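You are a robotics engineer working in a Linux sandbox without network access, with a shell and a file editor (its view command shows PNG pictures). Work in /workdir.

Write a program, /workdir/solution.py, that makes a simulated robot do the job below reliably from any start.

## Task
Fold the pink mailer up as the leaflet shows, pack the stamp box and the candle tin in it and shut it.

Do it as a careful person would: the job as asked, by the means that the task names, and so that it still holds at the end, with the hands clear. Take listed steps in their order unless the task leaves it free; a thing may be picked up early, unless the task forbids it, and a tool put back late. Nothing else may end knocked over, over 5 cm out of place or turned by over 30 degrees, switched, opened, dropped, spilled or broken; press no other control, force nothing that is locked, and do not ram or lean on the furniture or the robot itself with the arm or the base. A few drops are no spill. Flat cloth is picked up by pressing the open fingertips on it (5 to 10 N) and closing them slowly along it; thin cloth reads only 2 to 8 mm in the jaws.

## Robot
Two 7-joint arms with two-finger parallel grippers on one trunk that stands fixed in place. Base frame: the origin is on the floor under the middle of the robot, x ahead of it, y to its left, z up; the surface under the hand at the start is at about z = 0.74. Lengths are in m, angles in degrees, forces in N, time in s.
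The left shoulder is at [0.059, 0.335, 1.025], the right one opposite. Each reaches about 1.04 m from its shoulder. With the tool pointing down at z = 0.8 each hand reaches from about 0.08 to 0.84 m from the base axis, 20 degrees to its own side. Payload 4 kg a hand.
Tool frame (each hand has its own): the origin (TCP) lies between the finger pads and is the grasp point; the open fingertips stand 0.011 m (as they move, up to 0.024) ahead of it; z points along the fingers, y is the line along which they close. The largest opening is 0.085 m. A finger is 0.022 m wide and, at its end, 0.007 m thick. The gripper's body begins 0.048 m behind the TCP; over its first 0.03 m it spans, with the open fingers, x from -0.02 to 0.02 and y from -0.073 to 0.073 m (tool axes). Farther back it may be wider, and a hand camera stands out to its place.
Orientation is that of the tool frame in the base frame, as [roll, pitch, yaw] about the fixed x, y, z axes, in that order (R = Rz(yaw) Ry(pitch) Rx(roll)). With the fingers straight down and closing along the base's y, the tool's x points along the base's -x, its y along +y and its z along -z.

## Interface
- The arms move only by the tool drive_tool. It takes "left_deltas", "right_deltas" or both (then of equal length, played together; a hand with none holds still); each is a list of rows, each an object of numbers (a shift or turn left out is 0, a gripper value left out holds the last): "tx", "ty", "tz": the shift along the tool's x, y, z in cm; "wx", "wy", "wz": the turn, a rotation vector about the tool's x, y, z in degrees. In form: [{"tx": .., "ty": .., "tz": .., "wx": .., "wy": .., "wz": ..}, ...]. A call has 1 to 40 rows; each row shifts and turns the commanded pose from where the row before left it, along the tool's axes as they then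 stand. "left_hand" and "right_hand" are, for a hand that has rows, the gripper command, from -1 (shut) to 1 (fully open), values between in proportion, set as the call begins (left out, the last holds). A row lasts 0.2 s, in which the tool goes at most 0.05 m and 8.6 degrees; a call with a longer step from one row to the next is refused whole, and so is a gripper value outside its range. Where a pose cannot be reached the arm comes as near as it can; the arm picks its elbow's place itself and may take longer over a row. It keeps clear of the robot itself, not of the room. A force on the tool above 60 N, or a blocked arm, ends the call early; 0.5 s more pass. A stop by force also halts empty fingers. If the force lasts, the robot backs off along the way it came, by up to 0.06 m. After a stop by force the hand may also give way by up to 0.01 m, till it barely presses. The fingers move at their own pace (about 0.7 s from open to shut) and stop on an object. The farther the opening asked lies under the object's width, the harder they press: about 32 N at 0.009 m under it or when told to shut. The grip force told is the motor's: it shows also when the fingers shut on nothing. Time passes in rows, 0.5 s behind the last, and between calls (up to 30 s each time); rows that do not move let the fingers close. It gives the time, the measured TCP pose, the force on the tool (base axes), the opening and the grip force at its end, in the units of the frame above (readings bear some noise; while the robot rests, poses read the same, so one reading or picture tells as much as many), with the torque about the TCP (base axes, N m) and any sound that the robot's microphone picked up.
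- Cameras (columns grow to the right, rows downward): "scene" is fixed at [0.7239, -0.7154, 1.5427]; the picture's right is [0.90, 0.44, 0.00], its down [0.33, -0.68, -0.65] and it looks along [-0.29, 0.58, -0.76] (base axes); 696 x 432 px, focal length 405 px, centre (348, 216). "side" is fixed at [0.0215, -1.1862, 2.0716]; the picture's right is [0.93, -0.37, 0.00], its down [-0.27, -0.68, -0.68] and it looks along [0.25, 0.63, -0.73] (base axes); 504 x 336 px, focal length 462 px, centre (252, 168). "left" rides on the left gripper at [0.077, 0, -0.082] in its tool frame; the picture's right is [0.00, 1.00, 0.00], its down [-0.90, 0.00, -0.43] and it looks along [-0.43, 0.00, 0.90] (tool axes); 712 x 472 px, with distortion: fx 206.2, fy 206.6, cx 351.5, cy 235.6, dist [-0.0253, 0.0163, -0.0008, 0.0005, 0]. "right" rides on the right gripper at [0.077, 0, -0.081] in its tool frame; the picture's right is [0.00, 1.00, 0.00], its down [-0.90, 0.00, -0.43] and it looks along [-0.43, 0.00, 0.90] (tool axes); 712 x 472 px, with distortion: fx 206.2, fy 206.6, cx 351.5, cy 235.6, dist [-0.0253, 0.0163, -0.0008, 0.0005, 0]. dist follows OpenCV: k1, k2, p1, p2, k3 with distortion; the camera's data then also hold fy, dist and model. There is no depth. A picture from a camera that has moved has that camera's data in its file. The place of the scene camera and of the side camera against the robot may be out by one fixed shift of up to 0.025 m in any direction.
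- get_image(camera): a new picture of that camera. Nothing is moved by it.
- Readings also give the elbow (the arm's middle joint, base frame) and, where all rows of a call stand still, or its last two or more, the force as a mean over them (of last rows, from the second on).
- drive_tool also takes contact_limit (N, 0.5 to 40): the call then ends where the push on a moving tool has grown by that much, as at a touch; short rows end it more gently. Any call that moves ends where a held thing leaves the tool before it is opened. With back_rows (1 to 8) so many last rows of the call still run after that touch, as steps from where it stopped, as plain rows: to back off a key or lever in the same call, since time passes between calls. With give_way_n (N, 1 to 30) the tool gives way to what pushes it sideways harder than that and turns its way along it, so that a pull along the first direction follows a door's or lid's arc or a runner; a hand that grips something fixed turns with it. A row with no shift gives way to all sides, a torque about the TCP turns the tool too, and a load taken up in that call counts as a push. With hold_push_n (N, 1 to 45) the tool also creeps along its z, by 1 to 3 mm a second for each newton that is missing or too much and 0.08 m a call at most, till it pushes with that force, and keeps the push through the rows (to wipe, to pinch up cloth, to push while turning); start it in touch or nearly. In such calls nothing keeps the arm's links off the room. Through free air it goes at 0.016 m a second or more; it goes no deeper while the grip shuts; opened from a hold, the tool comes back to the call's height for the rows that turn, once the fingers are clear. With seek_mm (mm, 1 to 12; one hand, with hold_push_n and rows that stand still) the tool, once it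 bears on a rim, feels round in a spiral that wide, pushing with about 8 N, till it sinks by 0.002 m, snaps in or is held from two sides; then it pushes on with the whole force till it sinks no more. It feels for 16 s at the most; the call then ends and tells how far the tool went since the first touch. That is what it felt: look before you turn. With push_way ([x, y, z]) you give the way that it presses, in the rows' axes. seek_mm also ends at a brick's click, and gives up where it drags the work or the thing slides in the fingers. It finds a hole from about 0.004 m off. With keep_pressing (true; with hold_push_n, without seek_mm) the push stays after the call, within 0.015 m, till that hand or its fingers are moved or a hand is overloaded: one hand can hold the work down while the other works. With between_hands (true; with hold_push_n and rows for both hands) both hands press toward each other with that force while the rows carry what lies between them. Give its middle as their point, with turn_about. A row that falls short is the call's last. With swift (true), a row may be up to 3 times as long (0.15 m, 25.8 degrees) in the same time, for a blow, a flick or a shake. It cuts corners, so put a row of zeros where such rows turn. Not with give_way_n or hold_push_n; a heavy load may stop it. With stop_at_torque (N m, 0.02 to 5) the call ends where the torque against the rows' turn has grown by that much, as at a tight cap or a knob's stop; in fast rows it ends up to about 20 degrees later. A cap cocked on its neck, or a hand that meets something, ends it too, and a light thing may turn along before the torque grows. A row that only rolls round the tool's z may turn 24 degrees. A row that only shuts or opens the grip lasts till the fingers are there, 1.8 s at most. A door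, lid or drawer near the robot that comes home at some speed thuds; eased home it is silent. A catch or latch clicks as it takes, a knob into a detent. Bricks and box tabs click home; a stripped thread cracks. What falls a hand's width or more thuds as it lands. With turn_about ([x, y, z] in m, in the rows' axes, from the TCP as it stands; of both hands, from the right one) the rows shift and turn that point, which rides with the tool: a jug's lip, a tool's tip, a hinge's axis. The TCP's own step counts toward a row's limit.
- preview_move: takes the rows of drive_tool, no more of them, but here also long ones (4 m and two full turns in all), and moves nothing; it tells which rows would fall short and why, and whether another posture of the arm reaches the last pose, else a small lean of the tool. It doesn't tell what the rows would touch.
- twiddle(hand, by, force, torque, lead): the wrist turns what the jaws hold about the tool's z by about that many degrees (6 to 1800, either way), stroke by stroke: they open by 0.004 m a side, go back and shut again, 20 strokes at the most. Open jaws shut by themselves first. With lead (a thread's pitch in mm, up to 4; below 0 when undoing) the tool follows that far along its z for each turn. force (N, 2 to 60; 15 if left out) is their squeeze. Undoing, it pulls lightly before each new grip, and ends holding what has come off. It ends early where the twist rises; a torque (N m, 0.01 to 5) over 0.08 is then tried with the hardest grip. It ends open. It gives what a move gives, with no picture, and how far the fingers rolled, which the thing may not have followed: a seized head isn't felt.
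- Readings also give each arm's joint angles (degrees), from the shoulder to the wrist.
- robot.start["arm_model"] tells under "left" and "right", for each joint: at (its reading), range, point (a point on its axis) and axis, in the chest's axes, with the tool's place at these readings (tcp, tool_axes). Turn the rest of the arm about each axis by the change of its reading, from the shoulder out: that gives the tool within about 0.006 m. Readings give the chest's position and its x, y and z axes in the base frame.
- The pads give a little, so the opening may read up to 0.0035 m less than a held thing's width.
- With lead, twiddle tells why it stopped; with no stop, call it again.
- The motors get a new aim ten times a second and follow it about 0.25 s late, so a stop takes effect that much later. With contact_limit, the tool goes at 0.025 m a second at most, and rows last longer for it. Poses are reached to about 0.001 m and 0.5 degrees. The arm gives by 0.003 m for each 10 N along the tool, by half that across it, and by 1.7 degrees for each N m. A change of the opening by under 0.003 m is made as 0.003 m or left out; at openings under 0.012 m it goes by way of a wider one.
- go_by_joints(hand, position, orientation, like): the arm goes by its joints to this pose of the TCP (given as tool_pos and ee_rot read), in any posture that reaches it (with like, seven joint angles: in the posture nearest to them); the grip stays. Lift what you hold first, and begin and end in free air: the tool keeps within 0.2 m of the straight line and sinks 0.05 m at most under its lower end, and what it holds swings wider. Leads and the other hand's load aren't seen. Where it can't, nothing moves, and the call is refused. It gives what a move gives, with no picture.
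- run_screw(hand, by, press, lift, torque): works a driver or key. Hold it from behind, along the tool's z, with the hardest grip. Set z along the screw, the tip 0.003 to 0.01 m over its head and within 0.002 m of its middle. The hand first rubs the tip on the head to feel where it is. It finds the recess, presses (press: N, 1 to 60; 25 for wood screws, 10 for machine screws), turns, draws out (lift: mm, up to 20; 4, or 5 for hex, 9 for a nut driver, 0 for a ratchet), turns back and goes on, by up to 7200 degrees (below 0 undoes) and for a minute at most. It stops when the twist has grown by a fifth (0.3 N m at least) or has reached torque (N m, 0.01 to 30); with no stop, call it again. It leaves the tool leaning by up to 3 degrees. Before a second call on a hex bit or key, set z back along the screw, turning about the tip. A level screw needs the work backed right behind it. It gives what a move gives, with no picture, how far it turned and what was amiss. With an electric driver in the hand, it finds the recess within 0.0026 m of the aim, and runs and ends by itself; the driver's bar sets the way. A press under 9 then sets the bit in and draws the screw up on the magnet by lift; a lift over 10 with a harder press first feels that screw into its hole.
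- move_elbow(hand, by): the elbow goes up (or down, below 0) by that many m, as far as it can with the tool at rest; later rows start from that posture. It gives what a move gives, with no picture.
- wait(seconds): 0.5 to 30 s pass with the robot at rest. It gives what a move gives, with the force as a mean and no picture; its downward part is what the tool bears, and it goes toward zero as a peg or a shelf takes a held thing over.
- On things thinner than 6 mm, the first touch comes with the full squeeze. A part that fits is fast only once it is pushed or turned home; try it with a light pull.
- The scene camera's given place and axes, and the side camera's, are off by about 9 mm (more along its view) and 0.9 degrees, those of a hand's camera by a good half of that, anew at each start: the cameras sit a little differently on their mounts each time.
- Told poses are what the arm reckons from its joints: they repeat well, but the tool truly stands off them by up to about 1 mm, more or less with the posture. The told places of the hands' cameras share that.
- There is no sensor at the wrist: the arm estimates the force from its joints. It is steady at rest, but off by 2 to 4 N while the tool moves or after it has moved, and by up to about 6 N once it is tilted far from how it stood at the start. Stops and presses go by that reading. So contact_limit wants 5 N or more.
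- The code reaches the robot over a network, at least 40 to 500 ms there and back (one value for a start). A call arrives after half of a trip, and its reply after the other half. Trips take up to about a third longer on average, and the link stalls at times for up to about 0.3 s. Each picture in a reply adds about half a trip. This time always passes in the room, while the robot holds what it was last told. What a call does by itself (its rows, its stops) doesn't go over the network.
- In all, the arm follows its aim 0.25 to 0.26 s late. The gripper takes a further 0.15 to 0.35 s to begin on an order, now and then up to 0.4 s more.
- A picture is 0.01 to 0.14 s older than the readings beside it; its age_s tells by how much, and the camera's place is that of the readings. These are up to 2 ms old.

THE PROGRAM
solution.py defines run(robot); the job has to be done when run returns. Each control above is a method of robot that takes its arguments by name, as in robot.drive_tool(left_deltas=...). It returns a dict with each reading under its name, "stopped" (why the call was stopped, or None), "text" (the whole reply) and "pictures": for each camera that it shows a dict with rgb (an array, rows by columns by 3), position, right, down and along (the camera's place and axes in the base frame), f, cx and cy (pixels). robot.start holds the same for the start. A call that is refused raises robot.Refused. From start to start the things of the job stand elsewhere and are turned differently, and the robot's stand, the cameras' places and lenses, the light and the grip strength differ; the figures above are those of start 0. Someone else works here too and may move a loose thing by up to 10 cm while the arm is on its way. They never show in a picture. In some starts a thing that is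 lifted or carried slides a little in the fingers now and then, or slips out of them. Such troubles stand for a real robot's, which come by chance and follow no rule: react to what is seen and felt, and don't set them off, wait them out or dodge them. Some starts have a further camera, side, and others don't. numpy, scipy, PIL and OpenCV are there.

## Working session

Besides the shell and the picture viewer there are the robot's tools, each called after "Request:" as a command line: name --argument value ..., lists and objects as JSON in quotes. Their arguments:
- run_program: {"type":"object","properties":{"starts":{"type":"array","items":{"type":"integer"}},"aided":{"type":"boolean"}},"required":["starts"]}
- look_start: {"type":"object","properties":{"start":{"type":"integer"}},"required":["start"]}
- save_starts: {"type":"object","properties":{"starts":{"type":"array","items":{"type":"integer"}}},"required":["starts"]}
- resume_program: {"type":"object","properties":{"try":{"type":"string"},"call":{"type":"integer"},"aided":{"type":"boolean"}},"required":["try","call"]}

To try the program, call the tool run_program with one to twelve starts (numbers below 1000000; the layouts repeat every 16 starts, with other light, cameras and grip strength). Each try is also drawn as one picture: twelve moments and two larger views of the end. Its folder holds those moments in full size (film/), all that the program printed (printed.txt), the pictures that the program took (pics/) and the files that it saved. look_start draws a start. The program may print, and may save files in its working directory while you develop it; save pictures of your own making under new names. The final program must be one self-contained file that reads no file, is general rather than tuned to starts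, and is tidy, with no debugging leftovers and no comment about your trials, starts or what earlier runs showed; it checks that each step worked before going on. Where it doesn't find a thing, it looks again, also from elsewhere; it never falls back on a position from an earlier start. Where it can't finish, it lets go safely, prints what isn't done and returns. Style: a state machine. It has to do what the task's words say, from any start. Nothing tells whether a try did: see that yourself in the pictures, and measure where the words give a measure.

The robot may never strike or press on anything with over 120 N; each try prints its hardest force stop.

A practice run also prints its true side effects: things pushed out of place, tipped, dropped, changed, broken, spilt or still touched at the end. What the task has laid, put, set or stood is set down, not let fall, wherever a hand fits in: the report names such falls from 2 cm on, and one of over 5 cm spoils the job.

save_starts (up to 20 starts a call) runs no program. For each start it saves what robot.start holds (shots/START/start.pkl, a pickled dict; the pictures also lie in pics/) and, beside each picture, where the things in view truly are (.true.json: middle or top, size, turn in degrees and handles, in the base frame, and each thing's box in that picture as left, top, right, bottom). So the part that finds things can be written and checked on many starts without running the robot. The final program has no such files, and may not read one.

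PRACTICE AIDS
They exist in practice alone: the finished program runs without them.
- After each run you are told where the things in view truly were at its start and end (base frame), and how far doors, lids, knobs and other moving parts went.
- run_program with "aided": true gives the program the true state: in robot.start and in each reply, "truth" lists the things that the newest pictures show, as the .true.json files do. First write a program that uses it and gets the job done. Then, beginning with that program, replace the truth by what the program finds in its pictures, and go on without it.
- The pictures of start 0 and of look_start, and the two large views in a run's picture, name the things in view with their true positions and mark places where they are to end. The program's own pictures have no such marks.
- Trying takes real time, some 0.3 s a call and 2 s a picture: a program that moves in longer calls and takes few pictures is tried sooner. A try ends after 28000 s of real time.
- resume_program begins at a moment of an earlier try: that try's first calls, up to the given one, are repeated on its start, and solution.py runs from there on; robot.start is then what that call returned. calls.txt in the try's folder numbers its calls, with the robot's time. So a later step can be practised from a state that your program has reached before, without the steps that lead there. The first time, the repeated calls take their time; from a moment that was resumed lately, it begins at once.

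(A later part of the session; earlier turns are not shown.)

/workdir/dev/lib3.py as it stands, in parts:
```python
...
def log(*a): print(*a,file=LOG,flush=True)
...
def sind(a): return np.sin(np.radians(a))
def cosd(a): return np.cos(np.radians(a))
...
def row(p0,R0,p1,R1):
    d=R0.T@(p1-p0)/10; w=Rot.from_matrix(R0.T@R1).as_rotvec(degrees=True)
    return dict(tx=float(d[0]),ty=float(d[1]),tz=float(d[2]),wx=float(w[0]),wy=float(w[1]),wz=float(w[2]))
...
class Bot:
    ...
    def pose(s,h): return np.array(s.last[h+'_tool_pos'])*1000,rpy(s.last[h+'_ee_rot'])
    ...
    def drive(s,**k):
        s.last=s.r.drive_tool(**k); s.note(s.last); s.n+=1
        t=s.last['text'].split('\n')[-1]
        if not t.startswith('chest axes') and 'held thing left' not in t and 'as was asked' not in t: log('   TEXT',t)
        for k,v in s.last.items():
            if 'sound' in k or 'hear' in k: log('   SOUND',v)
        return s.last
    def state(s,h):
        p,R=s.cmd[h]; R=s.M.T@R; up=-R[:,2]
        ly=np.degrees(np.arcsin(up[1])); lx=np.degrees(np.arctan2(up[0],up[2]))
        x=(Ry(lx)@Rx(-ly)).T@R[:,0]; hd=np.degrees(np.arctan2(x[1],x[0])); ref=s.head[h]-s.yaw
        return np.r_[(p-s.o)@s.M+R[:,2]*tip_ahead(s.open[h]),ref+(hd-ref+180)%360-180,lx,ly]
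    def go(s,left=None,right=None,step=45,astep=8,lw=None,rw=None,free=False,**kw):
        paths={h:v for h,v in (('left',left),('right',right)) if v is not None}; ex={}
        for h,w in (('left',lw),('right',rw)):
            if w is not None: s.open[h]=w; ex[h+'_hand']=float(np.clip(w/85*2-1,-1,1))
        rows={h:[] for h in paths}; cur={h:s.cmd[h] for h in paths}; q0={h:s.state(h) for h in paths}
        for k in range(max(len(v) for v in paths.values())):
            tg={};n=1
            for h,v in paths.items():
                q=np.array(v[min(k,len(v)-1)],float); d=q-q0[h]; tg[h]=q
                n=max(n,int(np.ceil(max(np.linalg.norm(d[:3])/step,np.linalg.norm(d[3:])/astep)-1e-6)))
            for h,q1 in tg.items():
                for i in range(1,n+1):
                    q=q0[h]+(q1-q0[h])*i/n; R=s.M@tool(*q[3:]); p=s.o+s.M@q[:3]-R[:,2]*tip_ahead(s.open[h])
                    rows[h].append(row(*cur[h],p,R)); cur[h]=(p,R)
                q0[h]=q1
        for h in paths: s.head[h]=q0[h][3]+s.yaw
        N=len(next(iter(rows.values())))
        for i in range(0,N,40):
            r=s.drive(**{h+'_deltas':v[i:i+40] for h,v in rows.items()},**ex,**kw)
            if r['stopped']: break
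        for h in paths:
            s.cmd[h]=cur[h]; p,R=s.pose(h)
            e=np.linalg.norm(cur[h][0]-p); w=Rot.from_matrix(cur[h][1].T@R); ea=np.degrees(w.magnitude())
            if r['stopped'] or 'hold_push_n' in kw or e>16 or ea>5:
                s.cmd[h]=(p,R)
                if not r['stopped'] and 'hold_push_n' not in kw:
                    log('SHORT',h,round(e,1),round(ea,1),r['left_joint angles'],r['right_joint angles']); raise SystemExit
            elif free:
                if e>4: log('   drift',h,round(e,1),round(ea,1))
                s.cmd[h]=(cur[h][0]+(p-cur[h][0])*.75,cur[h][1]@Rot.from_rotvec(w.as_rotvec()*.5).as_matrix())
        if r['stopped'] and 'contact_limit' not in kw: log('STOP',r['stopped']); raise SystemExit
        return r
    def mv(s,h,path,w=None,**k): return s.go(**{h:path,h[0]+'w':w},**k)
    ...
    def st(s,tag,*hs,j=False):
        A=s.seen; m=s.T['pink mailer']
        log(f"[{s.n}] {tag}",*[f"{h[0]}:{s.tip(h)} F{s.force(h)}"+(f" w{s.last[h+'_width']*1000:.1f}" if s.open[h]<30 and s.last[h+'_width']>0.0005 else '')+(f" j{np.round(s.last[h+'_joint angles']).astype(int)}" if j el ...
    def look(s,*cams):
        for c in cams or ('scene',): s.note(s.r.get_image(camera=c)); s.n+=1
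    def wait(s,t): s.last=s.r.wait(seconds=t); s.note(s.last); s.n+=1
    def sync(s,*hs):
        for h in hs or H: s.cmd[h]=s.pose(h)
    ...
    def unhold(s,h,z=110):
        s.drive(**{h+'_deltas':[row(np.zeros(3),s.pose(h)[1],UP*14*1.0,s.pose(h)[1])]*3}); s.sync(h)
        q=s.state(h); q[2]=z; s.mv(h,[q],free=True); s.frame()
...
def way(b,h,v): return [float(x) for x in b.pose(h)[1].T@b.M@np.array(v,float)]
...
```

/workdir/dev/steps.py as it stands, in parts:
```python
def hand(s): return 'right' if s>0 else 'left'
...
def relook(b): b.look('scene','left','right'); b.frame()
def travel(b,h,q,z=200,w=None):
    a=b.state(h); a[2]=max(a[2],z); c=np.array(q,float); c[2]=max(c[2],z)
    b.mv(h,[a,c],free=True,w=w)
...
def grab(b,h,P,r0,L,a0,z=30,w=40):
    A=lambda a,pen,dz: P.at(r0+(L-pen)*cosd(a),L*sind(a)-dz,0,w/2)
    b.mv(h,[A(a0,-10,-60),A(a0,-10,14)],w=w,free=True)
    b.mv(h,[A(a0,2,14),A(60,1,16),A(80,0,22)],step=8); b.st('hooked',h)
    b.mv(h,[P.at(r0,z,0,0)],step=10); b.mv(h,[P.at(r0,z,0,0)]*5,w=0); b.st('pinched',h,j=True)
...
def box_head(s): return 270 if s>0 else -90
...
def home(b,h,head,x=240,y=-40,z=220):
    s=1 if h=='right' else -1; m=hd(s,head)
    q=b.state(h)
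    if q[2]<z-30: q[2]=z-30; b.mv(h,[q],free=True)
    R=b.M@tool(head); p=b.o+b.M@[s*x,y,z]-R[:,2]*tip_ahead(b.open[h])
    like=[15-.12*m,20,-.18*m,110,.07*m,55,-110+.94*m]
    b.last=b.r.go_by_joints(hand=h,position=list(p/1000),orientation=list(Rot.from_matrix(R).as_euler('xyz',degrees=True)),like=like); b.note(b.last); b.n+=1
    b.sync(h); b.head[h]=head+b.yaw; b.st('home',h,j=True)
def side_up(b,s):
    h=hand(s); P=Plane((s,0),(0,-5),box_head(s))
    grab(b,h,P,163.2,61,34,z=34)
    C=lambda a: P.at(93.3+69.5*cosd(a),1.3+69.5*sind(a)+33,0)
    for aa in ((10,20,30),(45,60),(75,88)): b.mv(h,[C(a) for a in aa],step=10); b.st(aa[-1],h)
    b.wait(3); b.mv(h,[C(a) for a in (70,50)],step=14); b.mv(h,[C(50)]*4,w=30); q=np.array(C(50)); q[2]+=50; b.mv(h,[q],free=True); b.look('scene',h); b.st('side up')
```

View /workdir/runs/028_start7/film.png

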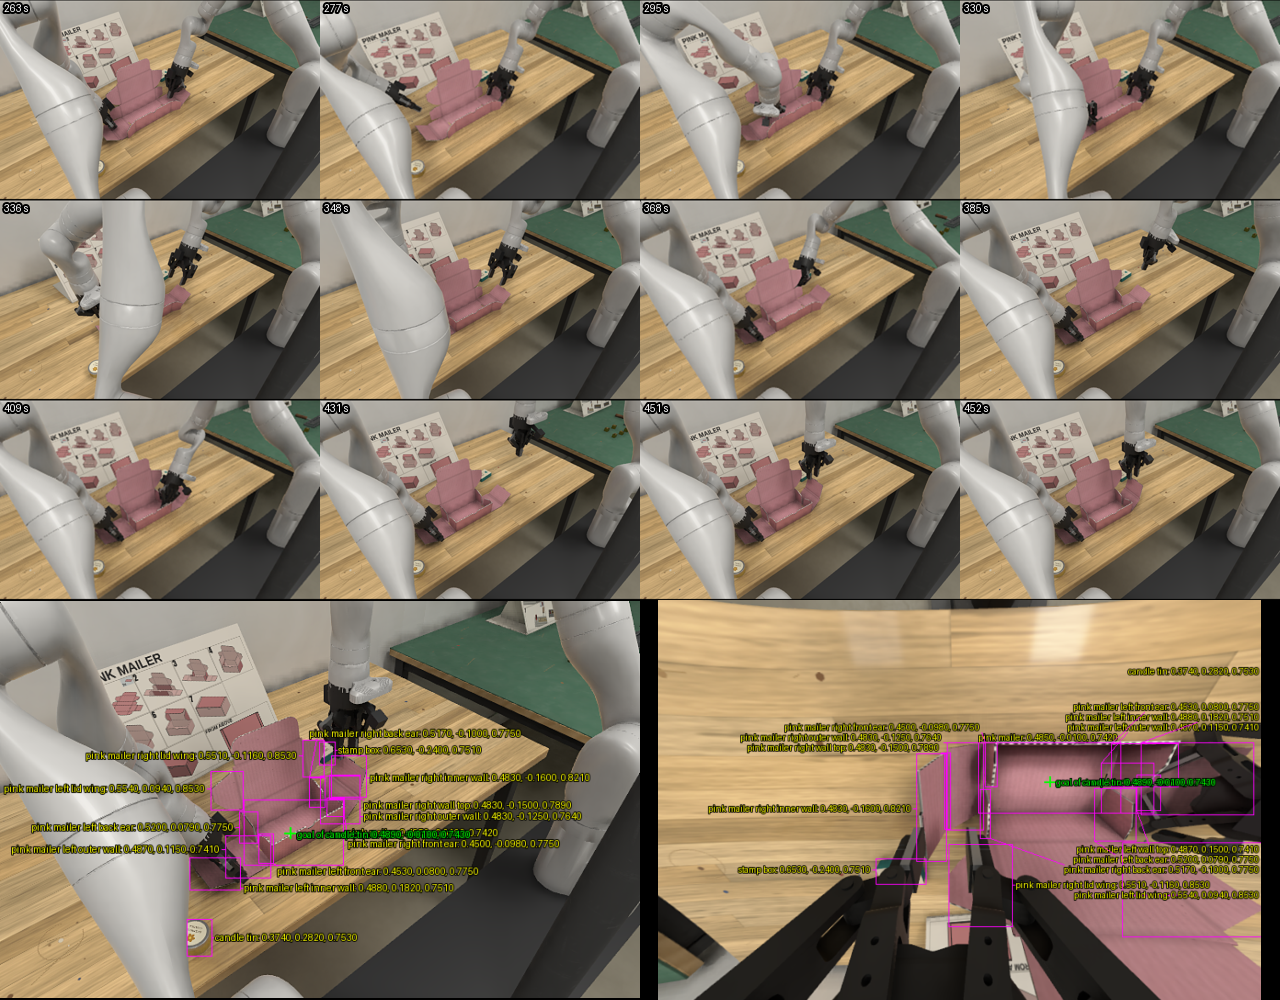

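```bash
cd /workdir; cat >> dev/steps.py <<'E'
def roll(b,s,w=46,r=42,y=-5):
    h=hand(s); head=box_head(s)
    Q=lambda x,z,w=w: (s*(x+w/2),y,z,head,0,0)      # x = inner pad's face
    b.mv(h,[Q(195,170),Q(195,92)],w=w,free=True)
    b.mv(h,[Q(160,96),Q(130,102)],step=10); b.st('a',h)
    b.mv(h,[Q(100,106)],step=10); b.st('b',h)
    A=lambda a: Q(90+6.5-r*sind(a),65+r*cosd(a))
    b.mv(h,[A(15),A(30),A(45)],step=8); b.st('45',h)
    b.mv(h,[A(60),A(75),Q(97-w,66)],step=8); b.look('scene',h); b.st('90',h)
    b.mv(h,[Q(97-w,48)],step=8); b.st('down',h)
    b.mv(h,[Q(97-w,28)],step=8); b.look('scene',h); b.st('down',h)
    for ww in (34,22):
        b.mv(h,[Q(96-ww,26,ww)]*3,w=ww); b.st(f'w{ww}',h)
    b.mv(h,[Q(90,24,0)]*6,w=0); b.look('scene',h); b.st('shut',h); log(b.last['text'][-300:])
E
dev/mk <<'E'
b.open['right']=30
roll(b,1)
b.wait(2)
q=b.state('right'); b.mv('right',[q]*4,w=30); b.st('open','right'); q[2]=130; b.mv('right',[q],free=True); b.look('scene','right'); b.st('off')
log({k:v for k,v in b.T['pink mailer right inner wall'].items()})
E
```

```text
(no output)
```

Request:
resume_program --try "runs/028_start7" --call 264 --aided true

```text
start 7: the program ran to its end; ended at 465 s after 17 calls; force stops 0; side effects: order box right side is still touched; order box right inner is still touched; order box left roll is still touched; order box left inner is still touched; picture: runs/029_start7/film.png
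truly, at the start (base frame, m): pink mailer middle [0.481, 0.04, 0.741], turned -74.0 degrees; stamp box middle [0.653, -0.24, 0.751], turned 98.0 degrees; pink mailer inside top [0.485, 0.042, 0.743], turned -74.0 degrees; candle tin middle [0.374, 0.282, 0.753], turned 38.0 degrees; pink mailer left inner wall middle [0.426, 0.226, 0.741], turned to -0.0 degrees (shut 90.0, open 0.0); pink mailer left wall top middle [0.436, 0.194, 0.741], turned to -0.0 degrees (shut 90.0, open 0.0); pink mailer left back ear middle [0.527, 0.171, 0.741], turned to 0.0 degrees (shut 90.0, open 0.0); pink mailer left outer wall middle [0.446, 0.16, 0.741], turned to -0.0 degrees (shut 90.0, open 0.0); pink mailer left lid wing middle [0.609, 0.187, 0.741], turned to 0.0 degrees (shut 90.0, open 0.0); pink mailer left front ear middle [0.371, 0.126, 0.741], turned to -0.0 degrees (shut 90.0, open 0.0); pink mailer back wall middle [0.56, 0.064, 0.741], turned to -0.0 degrees (shut 90.0, open 0.0); pink mailer lid middle [0.639, 0.087, 0.741], turned to -0.0 degrees (shut 90.0, open 0.0); pink mailer tuck flap middle [0.713, 0.109, 0.741], turned to -0.0 degrees (shut 90.0, open 0.0); pink mailer front wall middle [0.401, 0.017, 0.741], turned to 0.0 degrees (shut 90.0, open 0.0)
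truly, at the end (base frame, m): pink mailer middle [0.485, -0.01, 0.743], turned -91.0 degrees; stamp box middle [0.653, -0.24, 0.751], turned 98.0 degrees; pink mailer inside top [0.489, -0.01, 0.744], turned -91.0 degrees; candle tin middle [0.374, 0.282, 0.753], turned 38.0 degrees; pink mailer left wall top middle [0.488, 0.15, 0.741], turned to 1.5 degrees (shut 90.0, open 0.0); pink mailer right inner wall middle [0.484, -0.095, 0.778], turned to 125.1 degrees (shut 90.0, open 0.0); pink mailer right outer wall middle [0.483, -0.103, 0.773], turned to 90.5 degrees (shut 90.0, open 0.0); pink mailer right wall top middle [0.483, -0.1, 0.807], turned to 50.8 degrees (shut 90.0, open 0.0); pink mailer left outer wall middle [0.487, 0.115, 0.742], turned to -2.5 degrees (shut 90.0, open 0.0); pink mailer right front ear middle [0.451, -0.099, 0.774], turned to 90.0 degrees (shut 90.0, open 0.0); pink mailer right back ear middle [0.519, -0.1, 0.775], turned to 90.0 degrees (shut 90.0, open 0.0); pink mailer left inner wall middle [0.488, 0.182, 0.752], turned to 20.8 degrees (shut 90.0, open 0.0); pink mailer left front ear middle [0.454, 0.08, 0.776], turned to 90.8 degrees (shut 90.0, open 0.0); pink mailer left back ear middle [0.522, 0.079, 0.777], turned to 91.7 degrees (shut 90.0, open 0.0); pink mailer right lid wing middle [0.556, -0.117, 0.852], turned to 0.1 degrees (shut 90.0, open 0.0); pink mailer front wall middle [0.43, -0.009, 0.773], turned to 82.8 degrees (shut 90.0, open 0.0)
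truly, parts that move: pink mailer left inner wall turns from 90 (shut) to 0 (open) degrees: -0 at the start, -0 to 34.8 on the way, 20.8 at the end; pink mailer left wall top turns from 90 (shut) to 0 (open) degrees: -0 at the start, -3.2 to 1.5 on the way, 1.5 at the end; pink mailer left back ear turns from 90 (shut) to 0 (open) degrees: 0 at the start, 0 to 91.7 on the way, 91.7 at the end; pink mailer left outer wall turns from 90 (shut) to 0 (open) degrees: -0 at the start, -2.5 to 4.7 on the way, -2.5 at the end; pink mailer left lid wing turns from 90 (shut) to 0 (open) degrees: 0 at the start, 0 to 0.3 on the way, 0.3 at the end; pink mailer left front ear turns from 90 (shut) to 0 (open) degrees: -0 at the start, -0 to 90.8 on the way, 90.8 at the end; pink mailer back wall turns from 90 (shut) to 0 (open) degrees: -0 at the start, -0 to 82.9 on the way, 78.7 at the end; pink mailer lid turns from 90 (shut) to 0 (open) degrees: -0 at the start, -0 to 0.5 on the way, 0.4 at the end
```

```bash
cd /workdir; dev/l 260 | grep -v drift
```

```text
/workdir/runs/029_start7
[3] ready l:[-145.7    0.4   -9.9] F[ 3.  -4.4 35.7] j[ -3  49 -16 109 -33  24 -65] r:[138.7  -4.  138.2] F[-1.   0.7 -0.2] j[ -3  35 -42  96  26  59 132] | lfe=91 rfe=93 lbe=92 rbe=91 ro=45 li=20 ri=28 | at [0. 0.] -91.0 
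[5] a r:[152.3  -4.6 101.6] F[ 0.9 -1.  -0.1] | lfe=91 rfe=93 lbe=92 rbe=91 ro=66 rt=2 li=20 ri=32 | at [0. 0.] -91.0 
[6] b r:[122.6  -4.2 105.3] F[-0.8 -0.2  1.2] | lfe=91 rfe=93 lbe=92 rbe=91 ro=79 rt=3 li=20 ri=35 | at [0. 0.] -91.0 
[7] 45 r:[89.6 -4.6 93.9] F[-0.8 -1.1  1.2] | lfe=91 rfe=93 lbe=92 rbe=91 ro=90 rt=7 li=21 ri=48 | at [0. 0.] -91.0 
[10] 90 r:[74.3 -4.4 66.1] F[ 0.4 -0.3  3.3] | F=83 lfe=91 rfe=97 lbe=92 rbe=94 ro=91 rt=14 li=21 ri=84 | at [0. 0.] -91.0 
[11] down r:[74.  -4.7 48. ] F[-0.5 -0.1  2.6] | F=83 lfe=91 rfe=96 lbe=92 rbe=93 ro=91 rt=13 li=21 ri=107 | at [0. 0.] -91.0 
[14] down r:[74.1 -4.7 27.5] F[-0.8  1.1  1.2] | F=83 B=79 lfe=91 rfe=91 lbe=92 rbe=89 ro=89 rt=11 li=21 ri=126 | at [0. 0.] -91.0 
[15] w34 r:[78.  -4.6 26.3] F[-2.6  1.1  1.8] | F=83 B=79 lfe=91 rfe=91 lbe=92 rbe=90 ro=90 rt=11 li=21 ri=134 | at [0. 0.] -91.0 
[16] w22 r:[83.  -4.8 25.9] F[-5.7  0.3  0.6] w24.0 | F=83 lfe=91 rfe=90 lbe=92 rbe=90 lo=-2 ro=90 rt=28 li=21 ri=129 | at [0. 0.] -91.0 
STOP stopped in row 3 (right hand): the held thing left the tool; the commanded pose is now the measured one
```

```bash
cd /workdir; ls runs/029_start7/pics runs/029_start7/film; python3 - <<'E'
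from PIL import Image
im=Image.open('runs/029_start7/film.png'); print(im.size)
E
tail -20 runs/029_start7/calls.txt
```

```text
runs/029_start7/film:
00_335s.png
01_354s.png
02_354s.png
03_380s.png
04_402s.png
05_429s.png
06_429s.png
07_450s.png
08_459s.png
09_462s.png
10_462s.png
11_465s.png

runs/029_start7/pics:
315_side.json
315_side.png
316_scene.json
316_scene.png
317_left.json
317_left.png
318_right.json
318_right.png
324_scene.json
324_scene.png
325_right.json
325_right.png
328_scene.json
328_scene.png
329_right.json
329_right.png
(1280, 1000)
262 449.1 s get_image
263 449.2 s get_image
264 449.4 s get_image
265 449.6 s get_image
266 449.8 s get_image
267 449.9 s get_image
268 451.5 s drive_tool
269 453.7 s drive_tool
270 455.1 s drive_tool
271 456.9 s drive_tool
272 458.8 s drive_tool
273 458.9 s get_image
274 459.0 s get_image
275 460.2 s drive_tool
276 461.4 s drive_tool
277 461.6 s get_image
278 461.7 s get_image
279 463.0 s drive_tool
280 464.2 s drive_tool
281 465.4 s drive_tool
```

View /workdir/runs/029_start7/film.png

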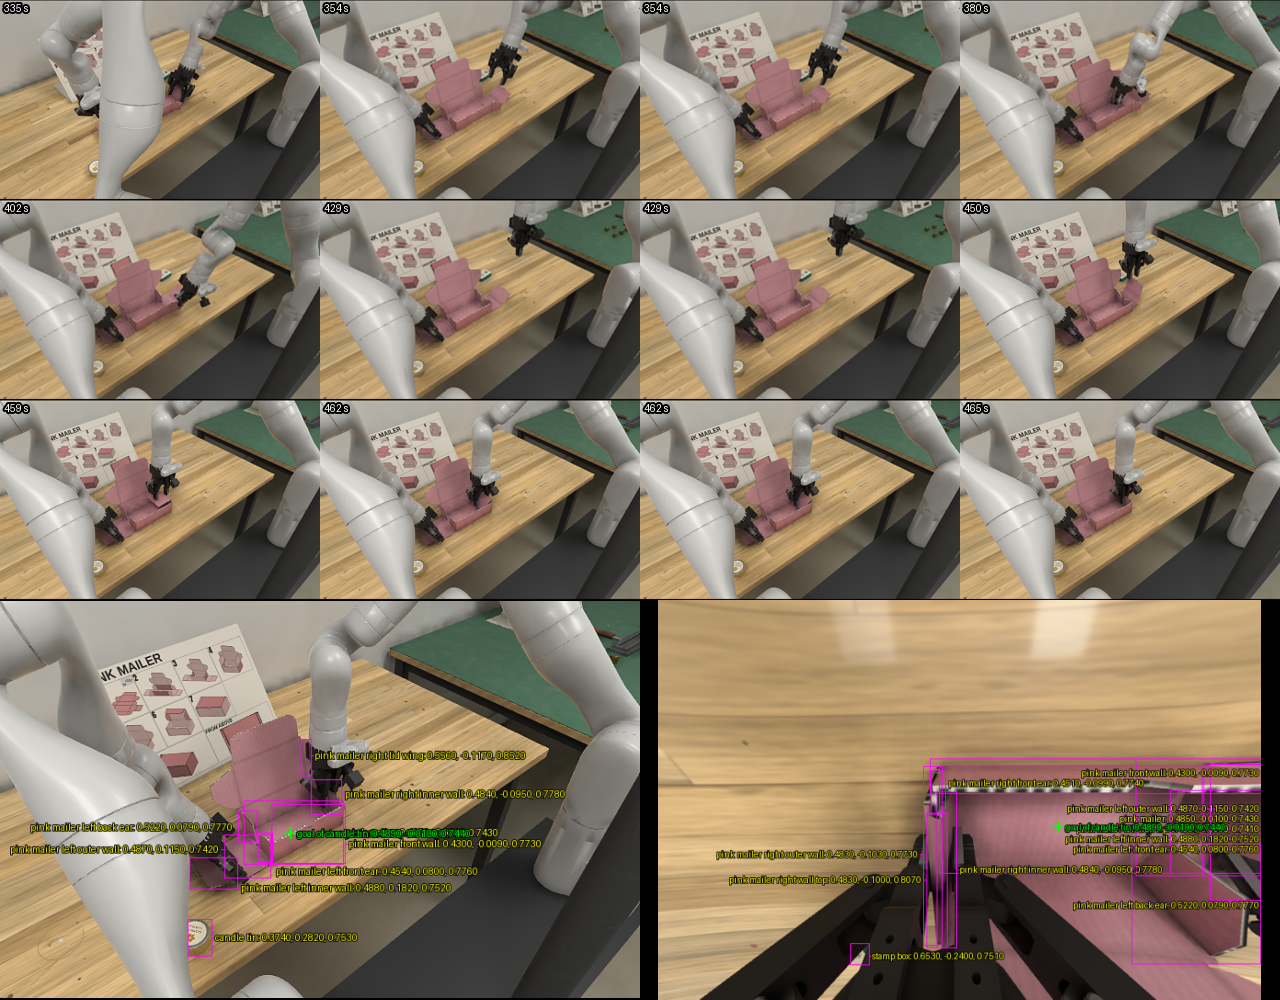

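```bash
cd /workdir; python3 - <<'E'
s=open('dev/lib3.py').read()
s=s.replace("""            r=s.drive(**{h+'_deltas':v[i:i+40] for h,v in rows.items()},**ex,**kw)
            if r['stopped']: break
""","""            r=s.drive(**{h+'_deltas':v[i:i+40] for h,v in rows.items()},**ex,**kw)
            if r['stopped']: break
        if r['stopped'] and 'held thing left' in r['stopped']:
            k=i+int(r['stopped'].split('row ')[1].split()[0]); k=max(owner[min(k,N)-1],0); s.sync(*paths); log('   (left the tool)')
            return s.go(**{h:v[min(k,len(v)-1):] for h,v in paths.items()},step=step,astep=astep,free=free,**kw)
""").replace("rows={h:[] for h in paths}; cur=","owner=[]; rows={h:[] for h in paths}; cur=").replace("            for h,q1 in tg.items():\n","            owner+=[k]*n\n            for h,q1 in tg.items():\n")
s=s.replace("""        t=s.last['text'].split('\\n')[-1]
        if not t.startswith('chest axes') and 'held thing left' not in t and 'as was asked' not in t: log('   TEXT',t)
""","""        for t in s.last['text'].split('\\n'):
            if not t.startswith(('chest','left_','right_','time')) and 'held thing left' not in t and 'as was asked' not in t: log('   TEXT',t[:200])
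""")
open('dev/lib3.py','w').write(s)
E
dev/mk <<'E'
h='right'; b.open[h]=0; b.head[h]=180
Q=lambda z:(90,-5,z,270,0,0)
b.mv(h,[Q(24)]*5,w=0); b.st('shut',h)
for z in (21,18,15,12,9):
    b.mv(h,[Q(z)]*2,step=1.5); b.st(z,h)
b.wait(2); b.look('scene',h)
q=b.state('right'); b.mv('right',[q]*4,w=30); b.st('open','right'); q[2]=130; b.mv('right',[q],free=True); b.look('scene','right'); b.st('off')
log({k:v for k,v in b.T['pink mailer right inner wall'].items()})
E
```

```text
(no output)
```

Request:
resume_program --try "runs/029_start7" --call 281 --aided true

```text
start 7: the program ran to its end; ended at 480 s after 16 calls; force stops 0; side effects: order box left roll is still touched; order box left inner is still touched; picture: runs/030_start7/film.png
truly, at the start (base frame, m): pink mailer middle [0.481, 0.04, 0.741], turned -74.0 degrees; stamp box middle [0.653, -0.24, 0.751], turned 98.0 degrees; pink mailer inside top [0.485, 0.042, 0.743], turned -74.0 degrees; candle tin middle [0.374, 0.282, 0.753], turned 38.0 degrees; pink mailer left inner wall middle [0.426, 0.226, 0.741], turned to -0.0 degrees (shut 90.0, open 0.0); pink mailer left wall top middle [0.436, 0.194, 0.741], turned to -0.0 degrees (shut 90.0, open 0.0); pink mailer left back ear middle [0.527, 0.171, 0.741], turned to 0.0 degrees (shut 90.0, open 0.0); pink mailer left outer wall middle [0.446, 0.16, 0.741], turned to -0.0 degrees (shut 90.0, open 0.0); pink mailer left lid wing middle [0.609, 0.187, 0.741], turned to 0.0 degrees (shut 90.0, open 0.0); pink mailer left front ear middle [0.371, 0.126, 0.741], turned to -0.0 degrees (shut 90.0, open 0.0); pink mailer back wall middle [0.56, 0.064, 0.741], turned to -0.0 degrees (shut 90.0, open 0.0); pink mailer lid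 middle [0.639, 0.087, 0.741], turned to -0.0 degrees (shut 90.0, open 0.0); pink mailer tuck flap middle [0.713, 0.109, 0.741], turned to -0.0 degrees (shut 90.0, open 0.0); pink mailer front wall middle [0.401, 0.017, 0.741], turned to 0.0 degrees (shut 90.0, open 0.0)
truly, at the end (base frame, m): pink mailer middle [0.485, -0.01, 0.742], turned -91.0 degrees; stamp box middle [0.653, -0.24, 0.751], turned 98.0 degrees; pink mailer inside top [0.489, -0.01, 0.743], turned -91.0 degrees; candle tin middle [0.374, 0.282, 0.753], turned 38.0 degrees; pink mailer left wall top middle [0.488, 0.15, 0.741], turned to -0.2 degrees (shut 90.0, open 0.0); pink mailer left outer wall middle [0.487, 0.115, 0.742], turned to -0.3 degrees (shut 90.0, open 0.0); pink mailer left inner wall middle [0.488, 0.182, 0.752], turned to 21.2 degrees (shut 90.0, open 0.0); pink mailer left front ear middle [0.454, 0.081, 0.774], turned to 90.7 degrees (shut 90.0, open 0.0); pink mailer left back ear middle [0.521, 0.079, 0.775], turned to 91.6 degrees (shut 90.0, open 0.0); pink mailer right inner wall middle [0.483, -0.115, 0.81], turned to 73.0 degrees (shut 90.0, open 0.0); pink mailer right lid wing middle [0.555, -0.116, 0.852], turned to 0.1 degrees (shut 90.0, open 0.0); pink mailer right wall top middle [0.483, -0.143, 0.794], turned to 32.2 degrees (shut 90.0, open 0.0); pink mailer right front ear middle [0.451, -0.099, 0.774], turned to 89.8 degrees (shut 90.0, open 0.0); pink mailer right back ear middle [0.518, -0.102, 0.775], turned to 86.5 degrees (shut 90.0, open 0.0); pink mailer lid middle [0.557, -0.011, 0.853], turned to 0.4 degrees (shut 90.0, open 0.0); pink mailer right outer wall middle [0.483, -0.123, 0.766], turned to 51.5 degrees (shut 90.0, open 0.0)
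truly, parts that move: pink mailer left inner wall turns from 90 (shut) to 0 (open) degrees: -0 at the start, -0 to 21.2 on the way, 21.2 at the end; pink mailer left wall top turns from 90 (shut) to 0 (open) degrees: -0 at the start, -0.3 to 1.5 on the way, -0.2 at the end; pink mailer left back ear turns from 90 (shut) to 0 (open) degrees: 0 at the start, 0 to 91.7 on the way, 91.6 at the end; pink mailer left outer wall turns from 90 (shut) to 0 (open) degrees: -0 at the start, -2.5 to -0 on the way, -0.3 at the end; pink mailer left lid wing turns from 90 (shut) to 0 (open) degrees: 0 at the start, 0 to 0.3 on the way, 0.3 at the end; pink mailer left front ear turns from 90 (shut) to 0 (open) degrees: -0 at the start, -0 to 90.8 on the way, 90.7 at the end; pink mailer back wall turns from 90 (shut) to 0 (open) degrees: -0 at the start, -0 to 79.4 on the way, 79.4 at the end; pink mailer lid turns from 90 (shut) to 0 (open) degrees: -0 at the start, -0 to 0.4 on the way, 0.4 at the end
```

```bash
cd /workdir; dev/l 360 | grep -v drift
```

```text
/workdir/runs/030_start7
[3] ready l:[-145.5    0.3  -10.2] F[ 3.1 -4.4 35.2] j[ -3  49 -16 109 -33  24 -65] r:[89.1 -4.6 23.6] F[-2.5  1.2  1.3] w12.2 j[  8  47 -33  98  34  46 121] | F=83 lfe=91 rfe=90 lbe=92 rbe=90 lo=-2 ro=90 rt=55 li=21 ri=124 | at [ 0. -0.] -91.0 1
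   TEXT right joints allow a turn about the tool's z of: [360.0, -80.0]
[4] shut r:[90.3 -4.8 24. ] F[-0.6  1.5  0.1] w9.3 | F=83 lfe=91 rfe=90 lbe=92 rbe=90 ro=90 rt=59 li=21 ri=121 | at [ 0. -0.] -91.0 
   TEXT right joints allow a turn about the tool's z of: [360.0, -80.0]
[5] 21 r:[90.3 -4.8 23.8] F[0.2 0.4 5.6] w9.3 | F=83 lfe=91 rfe=90 lbe=92 rbe=90 ro=90 rt=59 li=21 ri=120 | at [ 0. -0.] -91.0 
   TEXT right joints allow a turn about the tool's z of: [360.0, -80.0]
[6] 18 r:[90.2 -4.8 23.7] F[ 1.2 -1.1 11.4] w9.3 | F=83 lfe=91 rfe=90 lbe=92 rbe=90 ro=90 rt=60 li=21 ri=120 | at [ 0. -0.] -91.0 
   TEXT right joints allow a turn about the tool's z of: [360.0, -80.0]
[7] 15 r:[90.1 -4.8 23.7] F[ 2.5 -2.8 17.5] w9.3 | F=83 lfe=91 rfe=90 lbe=92 rbe=90 ro=90 rt=60 li=21 ri=119 | at [ 0. -0.] -91.0 
   TEXT right joints allow a turn about the tool's z of: [360.0, -80.0]
[8] 12 r:[90.3 -4.6 22.6] F[ 3.4 -4.1 20.9] w9.3 | F=83 lfe=91 rfe=90 lbe=92 rbe=90 ro=90 rt=61 li=21 ri=119 | at [ 0. -0.] -91.0 
   TEXT right joints allow a turn about the tool's z of: [360.0, -80.0]
[9] 9 r:[90.5 -4.1 20.2] F[ 3.1 -4.2 21.1] w9.3 | F=83 lfe=91 rfe=90 lbe=92 rbe=90 ro=90 rt=61 li=21 ri=119 | at [ 0. -0.] -91.0 
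   TEXT right joints allow a turn about the tool's z of: [360.0, -80.0]
[13] open r:[89.9 -5.3  8.8] F[-0.7  0.6  1.7] | F=83 B=79 lfe=91 rfe=90 lbe=92 rbe=90 ro=90 rt=52 li=21 ri=116 | at [ 0. -0.] -91.0 
   TEXT right joints allow a turn about the tool's z of: [360.0, -80.0]
[16] off | lfe=91 rfe=90 lbe=92 rbe=86 ro=52 rt=32 li=21 ri=73 | at [ 0. -0.] -91.0 
{'name': 'pink mailer right inner wall', 'centre': [0.483, -0.115, 0.81], 'handles': [[0.484, -0.093, 0.819]], 'moves': 'turns', 'axis': [-1.0, 0.02, 0.0], 'pivot': [0.483, -0.143, 0.798], 'now': 73.0, 'shut_open': [90.0, 0.0]}
```

```bash
cd /workdir; sed -i "s/'left_','right_','time'/'left','right','time'/" dev/lib3.py; cat >> dev/steps.py <<'E'
def nudge(b,s):
    h=hand(s); head=box_head(s); Q=lambda y,z:(s*35,y,z,head,0,0)
    travel(b,h,Q(-92,110),150,w=0); b.mv(h,[Q(-92,48)],free=True)
    b.mv(h,[Q(-62,48)],step=8); b.wait(2); b.st('front in',h)
    b.mv(h,[Q(-85,48),Q(-85,100),Q(0,250),Q(120,250),Q(120,192)],free=True)
    b.mv(h,[Q(52,192)],step=12); b.wait(2); b.look('scene',h); b.st('back in',h)
    b.mv(h,[Q(90,192),Q(90,250)],step=20,free=True); b.mv(h,[(s*180,0,250,head,0,0)],free=True); b.look('scene',h); b.st('nudged')
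def roll(b,s,w=46,r=42,y=22,lean=-30):
    h=hand(s); head=box_head(s)
    Q=lambda x,z,w=w: (s*(x+w/2),y,z+5,head,0,lean)      # x = inner pad's face
    b.mv(h,[Q(195,170),Q(195,92)],w=w,free=True)
    b.mv(h,[Q(160,96),Q(130,102),Q(100,106)],step=14); b.st('b',h)
    A=lambda a: Q(90+6.5-r*sind(a),65+r*cosd(a))
    b.mv(h,[A(15),A(30),A(45),A(60),A(75),Q(97-w,66)],step=10); b.st('90',h)
    b.mv(h,[Q(97-w,24)],step=8); b.st('down',h)
    for ww in (34,22):
        b.mv(h,[Q(96-ww,22,ww)]*3,w=ww); b.st(f'w{ww}',h)
    b.mv(h,[Q(90,20,0)]*6,w=0); b.look('scene',h); b.st('shut',h)
    for k in range(4):
        b.drive(**{h+'_deltas':[{}]*4},hold_push_n=40,push_way=way(b,h,(0,0,-1))); b.sync(h); b.st('press',h)
E
dev/mk <<'E'
b.open['right']=30; b.head['right']=180
nudge(b,1)
roll(b,1)
b.look('scene','right')
q=b.state('right'); q[2]+=8; b.mv('right',[q]*4,w=30); b.st('open','right'); q[2]=130; b.mv('right',[q],free=True); b.look('scene','right'); b.st('off')
E
```

```text
(no output)
```

Request:
resume_program --try "runs/028_start7" --call 264 --aided true

```text
start 7: the program ran to its end; ended at 496 s after 33 calls; force stops 0; side effects: order box left roll is still touched; order box left inner is still touched; picture: runs/031_start7/film.png
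truly, at the start (base frame, m): pink mailer middle [0.481, 0.04, 0.741], turned -74.0 degrees; stamp box middle [0.653, -0.24, 0.751], turned 98.0 degrees; pink mailer inside top [0.485, 0.042, 0.743], turned -74.0 degrees; candle tin middle [0.374, 0.282, 0.753], turned 38.0 degrees; pink mailer left inner wall middle [0.426, 0.226, 0.741], turned to -0.0 degrees (shut 90.0, open 0.0); pink mailer left wall top middle [0.436, 0.194, 0.741], turned to -0.0 degrees (shut 90.0, open 0.0); pink mailer left back ear middle [0.527, 0.171, 0.741], turned to 0.0 degrees (shut 90.0, open 0.0); pink mailer left outer wall middle [0.446, 0.16, 0.741], turned to -0.0 degrees (shut 90.0, open 0.0); pink mailer left lid wing middle [0.609, 0.187, 0.741], turned to 0.0 degrees (shut 90.0, open 0.0); pink mailer left front ear middle [0.371, 0.126, 0.741], turned to -0.0 degrees (shut 90.0, open 0.0); pink mailer back wall middle [0.56, 0.064, 0.741], turned to -0.0 degrees (shut 90.0, open 0.0); pink mailer lid middle [0.639, 0.087, 0.741], turned to -0.0 degrees (shut 90.0, open 0.0); pink mailer tuck flap middle [0.713, 0.109, 0.741], turned to -0.0 degrees (shut 90.0, open 0.0); pink mailer front wall middle [0.401, 0.017, 0.741], turned to 0.0 degrees (shut 90.0, open 0.0)
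truly, at the end (base frame, m): pink mailer middle [0.485, -0.009, 0.742], turned -91.0 degrees; stamp box middle [0.653, -0.24, 0.751], turned 98.0 degrees; pink mailer inside top [0.489, -0.009, 0.743], turned -91.0 degrees; candle tin middle [0.374, 0.282, 0.753], turned 38.0 degrees; pink mailer left wall top middle [0.488, 0.15, 0.741], turned to -0.3 degrees (shut 90.0, open 0.0); pink mailer left outer wall middle [0.487, 0.116, 0.741], turned to -0.0 degrees (shut 90.0, open 0.0); pink mailer left inner wall middle [0.488, 0.182, 0.753], turned to 21.9 degrees (shut 90.0, open 0.0); pink mailer right lid wing middle [0.536, -0.115, 0.854], turned to 0.1 degrees (shut 90.0, open 0.0); pink mailer right wall top middle [0.484, -0.1, 0.805], turned to 88.5 degrees (shut 90.0, open 0.0); pink mailer left front ear middle [0.458, 0.081, 0.772], turned to 90.8 degrees (shut 90.0, open 0.0); pink mailer left back ear middle [0.516, 0.079, 0.772], turned to 91.7 degrees (shut 90.0, open 0.0); pink mailer right inner wall middle [0.484, -0.096, 0.774], turned to 90.9 degrees (shut 90.0, open 0.0); pink mailer right outer wall middle [0.484, -0.103, 0.773], turned to 89.5 degrees (shut 90.0, open 0.0); pink mailer right back ear middle [0.513, -0.1, 0.772], turned to 89.4 degrees (shut 90.0, open 0.0); pink mailer lid middle [0.538, -0.01, 0.854], turned to 1.4 degrees (shut 90.0, open 0.0); pink mailer right front ear middle [0.454, -0.099, 0.772], turned to 89.4 degrees (shut 90.0, open 0.0)
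truly, parts that move: pink mailer left inner wall turns from 90 (shut) to 0 (open) degrees: -0 at the start, -0 to 21.9 on the way, 21.9 at the end; pink mailer left wall top turns from 90 (shut) to 0 (open) degrees: -0 at the start, -0.3 to 0.5 on the way, -0.3 at the end; pink mailer left back ear turns from 90 (shut) to 0 (open) degrees: 0 at the start, 0 to 91.7 on the way, 91.7 at the end; pink mailer left outer wall turns from 90 (shut) to 0 (open) degrees: -0 at the start, -1.1 to 0.2 on the way, -0 at the end; pink mailer left lid wing turns from 90 (shut) to 0 (open) degrees: 0 at the start, 0 to 0.3 on the way, 0.2 at the end; pink mailer left front ear turns from 90 (shut) to 0 (open) degrees: -0 at the start, -0 to 90.8 on the way, 90.8 at the end; pink mailer back wall turns from 90 (shut) to 0 (open) degrees: -0 at the start, -0 to 92.7 on the way, 88.5 at the end; pink mailer lid turns from 90 (shut) to 0 (open) degrees: -0 at the start, -0 to 1.5 on the way, 1.4 at the end
```

```bash
cd /workdir; dev/l 360 | grep -v drift
```

```text
/workdir/runs/031_start7
[3] ready l:[-145.7    0.4   -9.9] F[ 3.  -4.4 35.7] j[ -3  49 -16 109 -33  24 -65] r:[138.7  -4.  138.2] F[-1.   0.7 -0.2] j[ -3  35 -42  96  26  59 132] | lfe=91 rfe=93 lbe=92 rbe=91 ro=45 li=20 ri=28 | at [0. 0.] -91.0 
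[7] front in r:[ 34.4 -62.3  47.6] F[-1.1  0.5  0.5] | F=92 B=79 lfe=91 rfe=93 lbe=92 rbe=91 ro=45 li=20 ri=28 | at [0. 0.] -91.0 
[12] back in r:[ 35.4  51.7 192.1] F[-1.5  1.8 -0.8] | F=89 B=93 lfe=91 lbe=92 li=21 ri=28 | at [0. 0.] -91.0 
[16] nudged | F=89 B=88 lfe=91 lbe=92 li=21 ri=28 | at [0. 0.] -91.0 
[18] b r:[122.3  21.3 111.9] F[-0.6 -0.1  1.6] | lfe=91 rfe=93 lbe=92 rbe=91 ro=78 rt=3 li=21 ri=34 | at [0. 0.] -91.0 
[19] 90 r:[74.1 21.5 72.3] F[-1.8 -0.3  4.1] | lfe=91 rfe=93 lbe=92 rbe=91 ro=90 rt=14 li=21 ri=83 | at [0. 0.] -91.0 
[20] down r:[74.2 21.5 30.5] F[-0.9  0.1  2.7] | B=88 lfe=91 rfe=93 lbe=92 rbe=91 ro=89 rt=11 li=21 ri=127 | at [0. 0.] -91.0 
[21] w34 r:[78.4 21.6 27.5] F[-3.1 -1.1  2.8] | B=88 lfe=91 rfe=90 lbe=92 rbe=90 ro=90 rt=10 li=22 ri=138 | at [0. 0.] -91.0 
[22] w22 r:[82.5 21.3 28.2] F[-4.3 -2.   3.6] w25.0 | B=88 lfe=91 rfe=90 lbe=92 rbe=90 ro=90 rt=21 li=22 ri=136 | at [0. 0.] -91.0 
[25] shut r:[89.6 21.5 26.1] F[-2.1 -0.8  3.6] w10.9 | B=88 lfe=91 rfe=90 lbe=92 rbe=90 ro=90 rt=54 li=22 ri=124 | at [-1.  0.] -91.0 
[26] press r:[89.9 23.  20.5] F[ 4.2 -6.1 28.4] w9.3 | B=88 lfe=91 rfe=90 lbe=92 rbe=90 ro=90 rt=60 li=22 ri=120 | at [-1.  0.] -91.0 
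[27] press r:[90.4 24.7 12.7] F[ 4.8 -5.7 35.5] w9.3 | B=88 lfe=91 rfe=90 lbe=92 rbe=90 ro=90 rt=62 li=22 ri=118 | at [-1.  0.] -91.0 
[28] press r:[90.1 24.8 11.2] F[ 5.6 -5.  38.2] w9.6 | B=88 lfe=91 rfe=90 lbe=92 rbe=90 ro=90 rt=74 li=22 ri=106 | at [-1.  0.] -91.0 
   TEXT heard: click
   SOUND click
[29] press r:[90.2 24.7 10. ] F[ 5.4 -5.8 38.5] w9.6 | B=88 lfe=91 rfe=90 lbe=92 rbe=90 ro=90 rt=83 li=22 ri=97 | at [-1.  0.] -91.0 
[32] open r:[88.5 23.   8.3] F[ 0.5 -0.9 22.2] | B=88 lfe=91 rfe=90 lbe=92 rbe=90 ro=90 rt=90 li=22 ri=91 | at [-1.  0.] -91.0 
SHORT right 20.9 1.5 [-3.1, 49.3, -16.1, 109.0, -33.3, 23.3, -65.2] [16.6, 31.3, -31.5, 118.3, 77.6, 36.1, 71.3]
```

```bash
cd /workdir; tail -5 runs/031_start7/calls.txt; python3 - <<'E'
s=open('dev/steps.py').read()
s=s.replace("def side_up(b,s):","def side_up(b,s,a0=34):").replace("grab(b,h,P,163.2,61,34,z=34)","grab(b,h,P,163.2,61,a0,z=34)")
s=s.replace("y=22,lean=-30","y=24,lean=-34").replace("""    for k in range(4):
        b.drive(**{h+'_deltas':[{}]*4},hold_push_n=40,push_way=way(b,h,(0,0,-1))); b.sync(h); b.st('press',h)
""","""    for k in range(3):
        r=b.drive(**{h+'_deltas':[{}]*8},hold_push_n=40,push_way=way(b,h,(0,0,-1))); b.sync(h); b.st('press',h)
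        if 'click' in r['text']: break
    relax(b,h)
def relax(b,h):
    for i in range(3):
        f=np.array(b.last[h+'_ft_force']); R=b.pose(h)[1]
        if np.linalg.norm(f)<5: break
        b.drive(**{h+'_deltas':[row(np.zeros(3),R,f/2.6/2,R)]*2+[{}]}); b.st('relax',h)
    b.sync(h)
""")
open('dev/steps.py','w').write(s)
E
dev/mk <<'E'
b.open['right']=0; b.head['right']=180; b.open['left']=66
relax(b,'right')
b.unhold('left'); home(b,'left',-90); relook(b)
side_up(b,-1,22)
roll(b,-1)
b.look('scene','left','right')
for h in H: q=b.state(h); b.mv(h,[q]*4,w=30); b.st('open',h); q[2]=130; q[1]-=40; b.mv(h,[q],free=True)
b.go(left=[(-200,-60,200,-90,0,0)],right=[(200,-60,200,270,0,0)],free=True); relook(b); b.st('off')
E
```

```text
293 492.1 s drive_tool
294 492.2 s get_image
295 492.4 s get_image
296 493.9 s drive_tool
297 495.8 s drive_tool
```

Request:
resume_program --try "runs/031_start7" --call 293 --aided true

```text
start 7: the program ran to its end; ended at 566 s after 51 calls; force stops 0; side effects: none; picture: runs/032_start7/film.png
truly, at the start (base frame, m): pink mailer middle [0.481, 0.04, 0.741], turned -74.0 degrees; stamp box middle [0.653, -0.24, 0.751], turned 98.0 degrees; pink mailer inside top [0.485, 0.042, 0.743], turned -74.0 degrees; candle tin middle [0.374, 0.282, 0.753], turned 38.0 degrees; pink mailer left inner wall middle [0.426, 0.226, 0.741], turned to -0.0 degrees (shut 90.0, open 0.0); pink mailer left wall top middle [0.436, 0.194, 0.741], turned to -0.0 degrees (shut 90.0, open 0.0); pink mailer left back ear middle [0.527, 0.171, 0.741], turned to 0.0 degrees (shut 90.0, open 0.0); pink mailer left outer wall middle [0.446, 0.16, 0.741], turned to -0.0 degrees (shut 90.0, open 0.0); pink mailer left lid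 wing middle [0.609, 0.187, 0.741], turned to 0.0 degrees (shut 90.0, open 0.0); pink mailer left front ear middle [0.371, 0.126, 0.741], turned to -0.0 degrees (shut 90.0, open 0.0); pink mailer back wall middle [0.56, 0.064, 0.741], turned to -0.0 degrees (shut 90.0, open 0.0); pink mailer lid middle [0.639, 0.087, 0.741], turned to -0.0 degrees (shut 90.0, open 0.0); pink mailer tuck flap middle [0.713, 0.109, 0.741], turned to -0.0 degrees (shut 90.0, open 0.0); pink mailer front wall middle [0.401, 0.017, 0.741], turned to 0.0 degrees (shut 90.0, open 0.0)
truly, at the end (base frame, m): pink mailer middle [0.484, -0.01, 0.741], turned -91.0 degrees; stamp box middle [0.653, -0.24, 0.751], turned 98.0 degrees; pink mailer inside top [0.488, -0.01, 0.743], turned -91.0 degrees; candle tin middle [0.374, 0.282, 0.753], turned 38.0 degrees; pink mailer right lid wing middle [0.534, -0.115, 0.854], turned to 0.1 degrees (shut 90.0, open 0.0); pink mailer left lid wing middle [0.537, 0.095, 0.854], turned to 0.2 degrees (shut 90.0, open 0.0); pink mailer right wall top middle [0.483, -0.1, 0.805], turned to 83.8 degrees (shut 90.0, open 0.0); pink mailer left wall top middle [0.485, 0.081, 0.805], turned to 89.2 degrees (shut 90.0, open 0.0); pink mailer right front ear middle [0.454, -0.099, 0.772], turned to 89.4 degrees (shut 90.0, open 0.0); pink mailer left front ear middle [0.456, 0.081, 0.772], turned to 89.4 degrees (shut 90.0, open 0.0); pink mailer right outer wall middle [0.483, -0.103, 0.773], turned to 89.6 degrees (shut 90.0, open 0.0); pink mailer left outer wall middle [0.485, 0.084, 0.773], turned to 89.6 degrees (shut 90.0, open 0.0); pink mailer right inner wall middle [0.483, -0.096, 0.775], turned to 95.5 degrees (shut 90.0, open 0.0); pink mailer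 left inner wall middle [0.485, 0.077, 0.774], turned to 90.2 degrees (shut 90.0, open 0.0); pink mailer tuck flap middle [0.535, -0.01, 0.932], turned to 0.9 degrees (shut 90.0, open 0.0); pink mailer right back ear middle [0.512, -0.1, 0.772], turned to 89.4 degrees (shut 90.0, open 0.0)
truly, parts that move: pink mailer left inner wall turns from 90 (shut) to 0 (open) degrees: -0 at the start, -0 to 139.8 on the way, 90.2 at the end; pink mailer left wall top turns from 90 (shut) to 0 (open) degrees: -0 at the start, -3.5 to 90.5 on the way, 89.2 at the end; pink mailer left back ear turns from 90 (shut) to 0 (open) degrees: 0 at the start, 0 to 91.7 on the way, 89.4 at the end; pink mailer left outer wall turns from 90 (shut) to 0 (open) degrees: -0 at the start, -1.1 to 90.5 on the way, 89.6 at the end; pink mailer left lid wing turns from 90 (shut) to 0 (open) degrees: 0 at the start, 0 to 0.3 on the way, 0.2 at the end; pink mailer left front ear turns from 90 (shut) to 0 (open) degrees: -0 at the start, -0 to 90.8 on the way, 89.4 at the end; pink mailer back wall turns from 90 (shut) to 0 (open) degrees: -0 at the start, -0 to 92.7 on the way, 89.2 at the end; pink mailer lid turns from 90 (shut) to 0 (open) degrees: -0 at the start, -0 to 1.5 on the way, 1.4 at the end
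```

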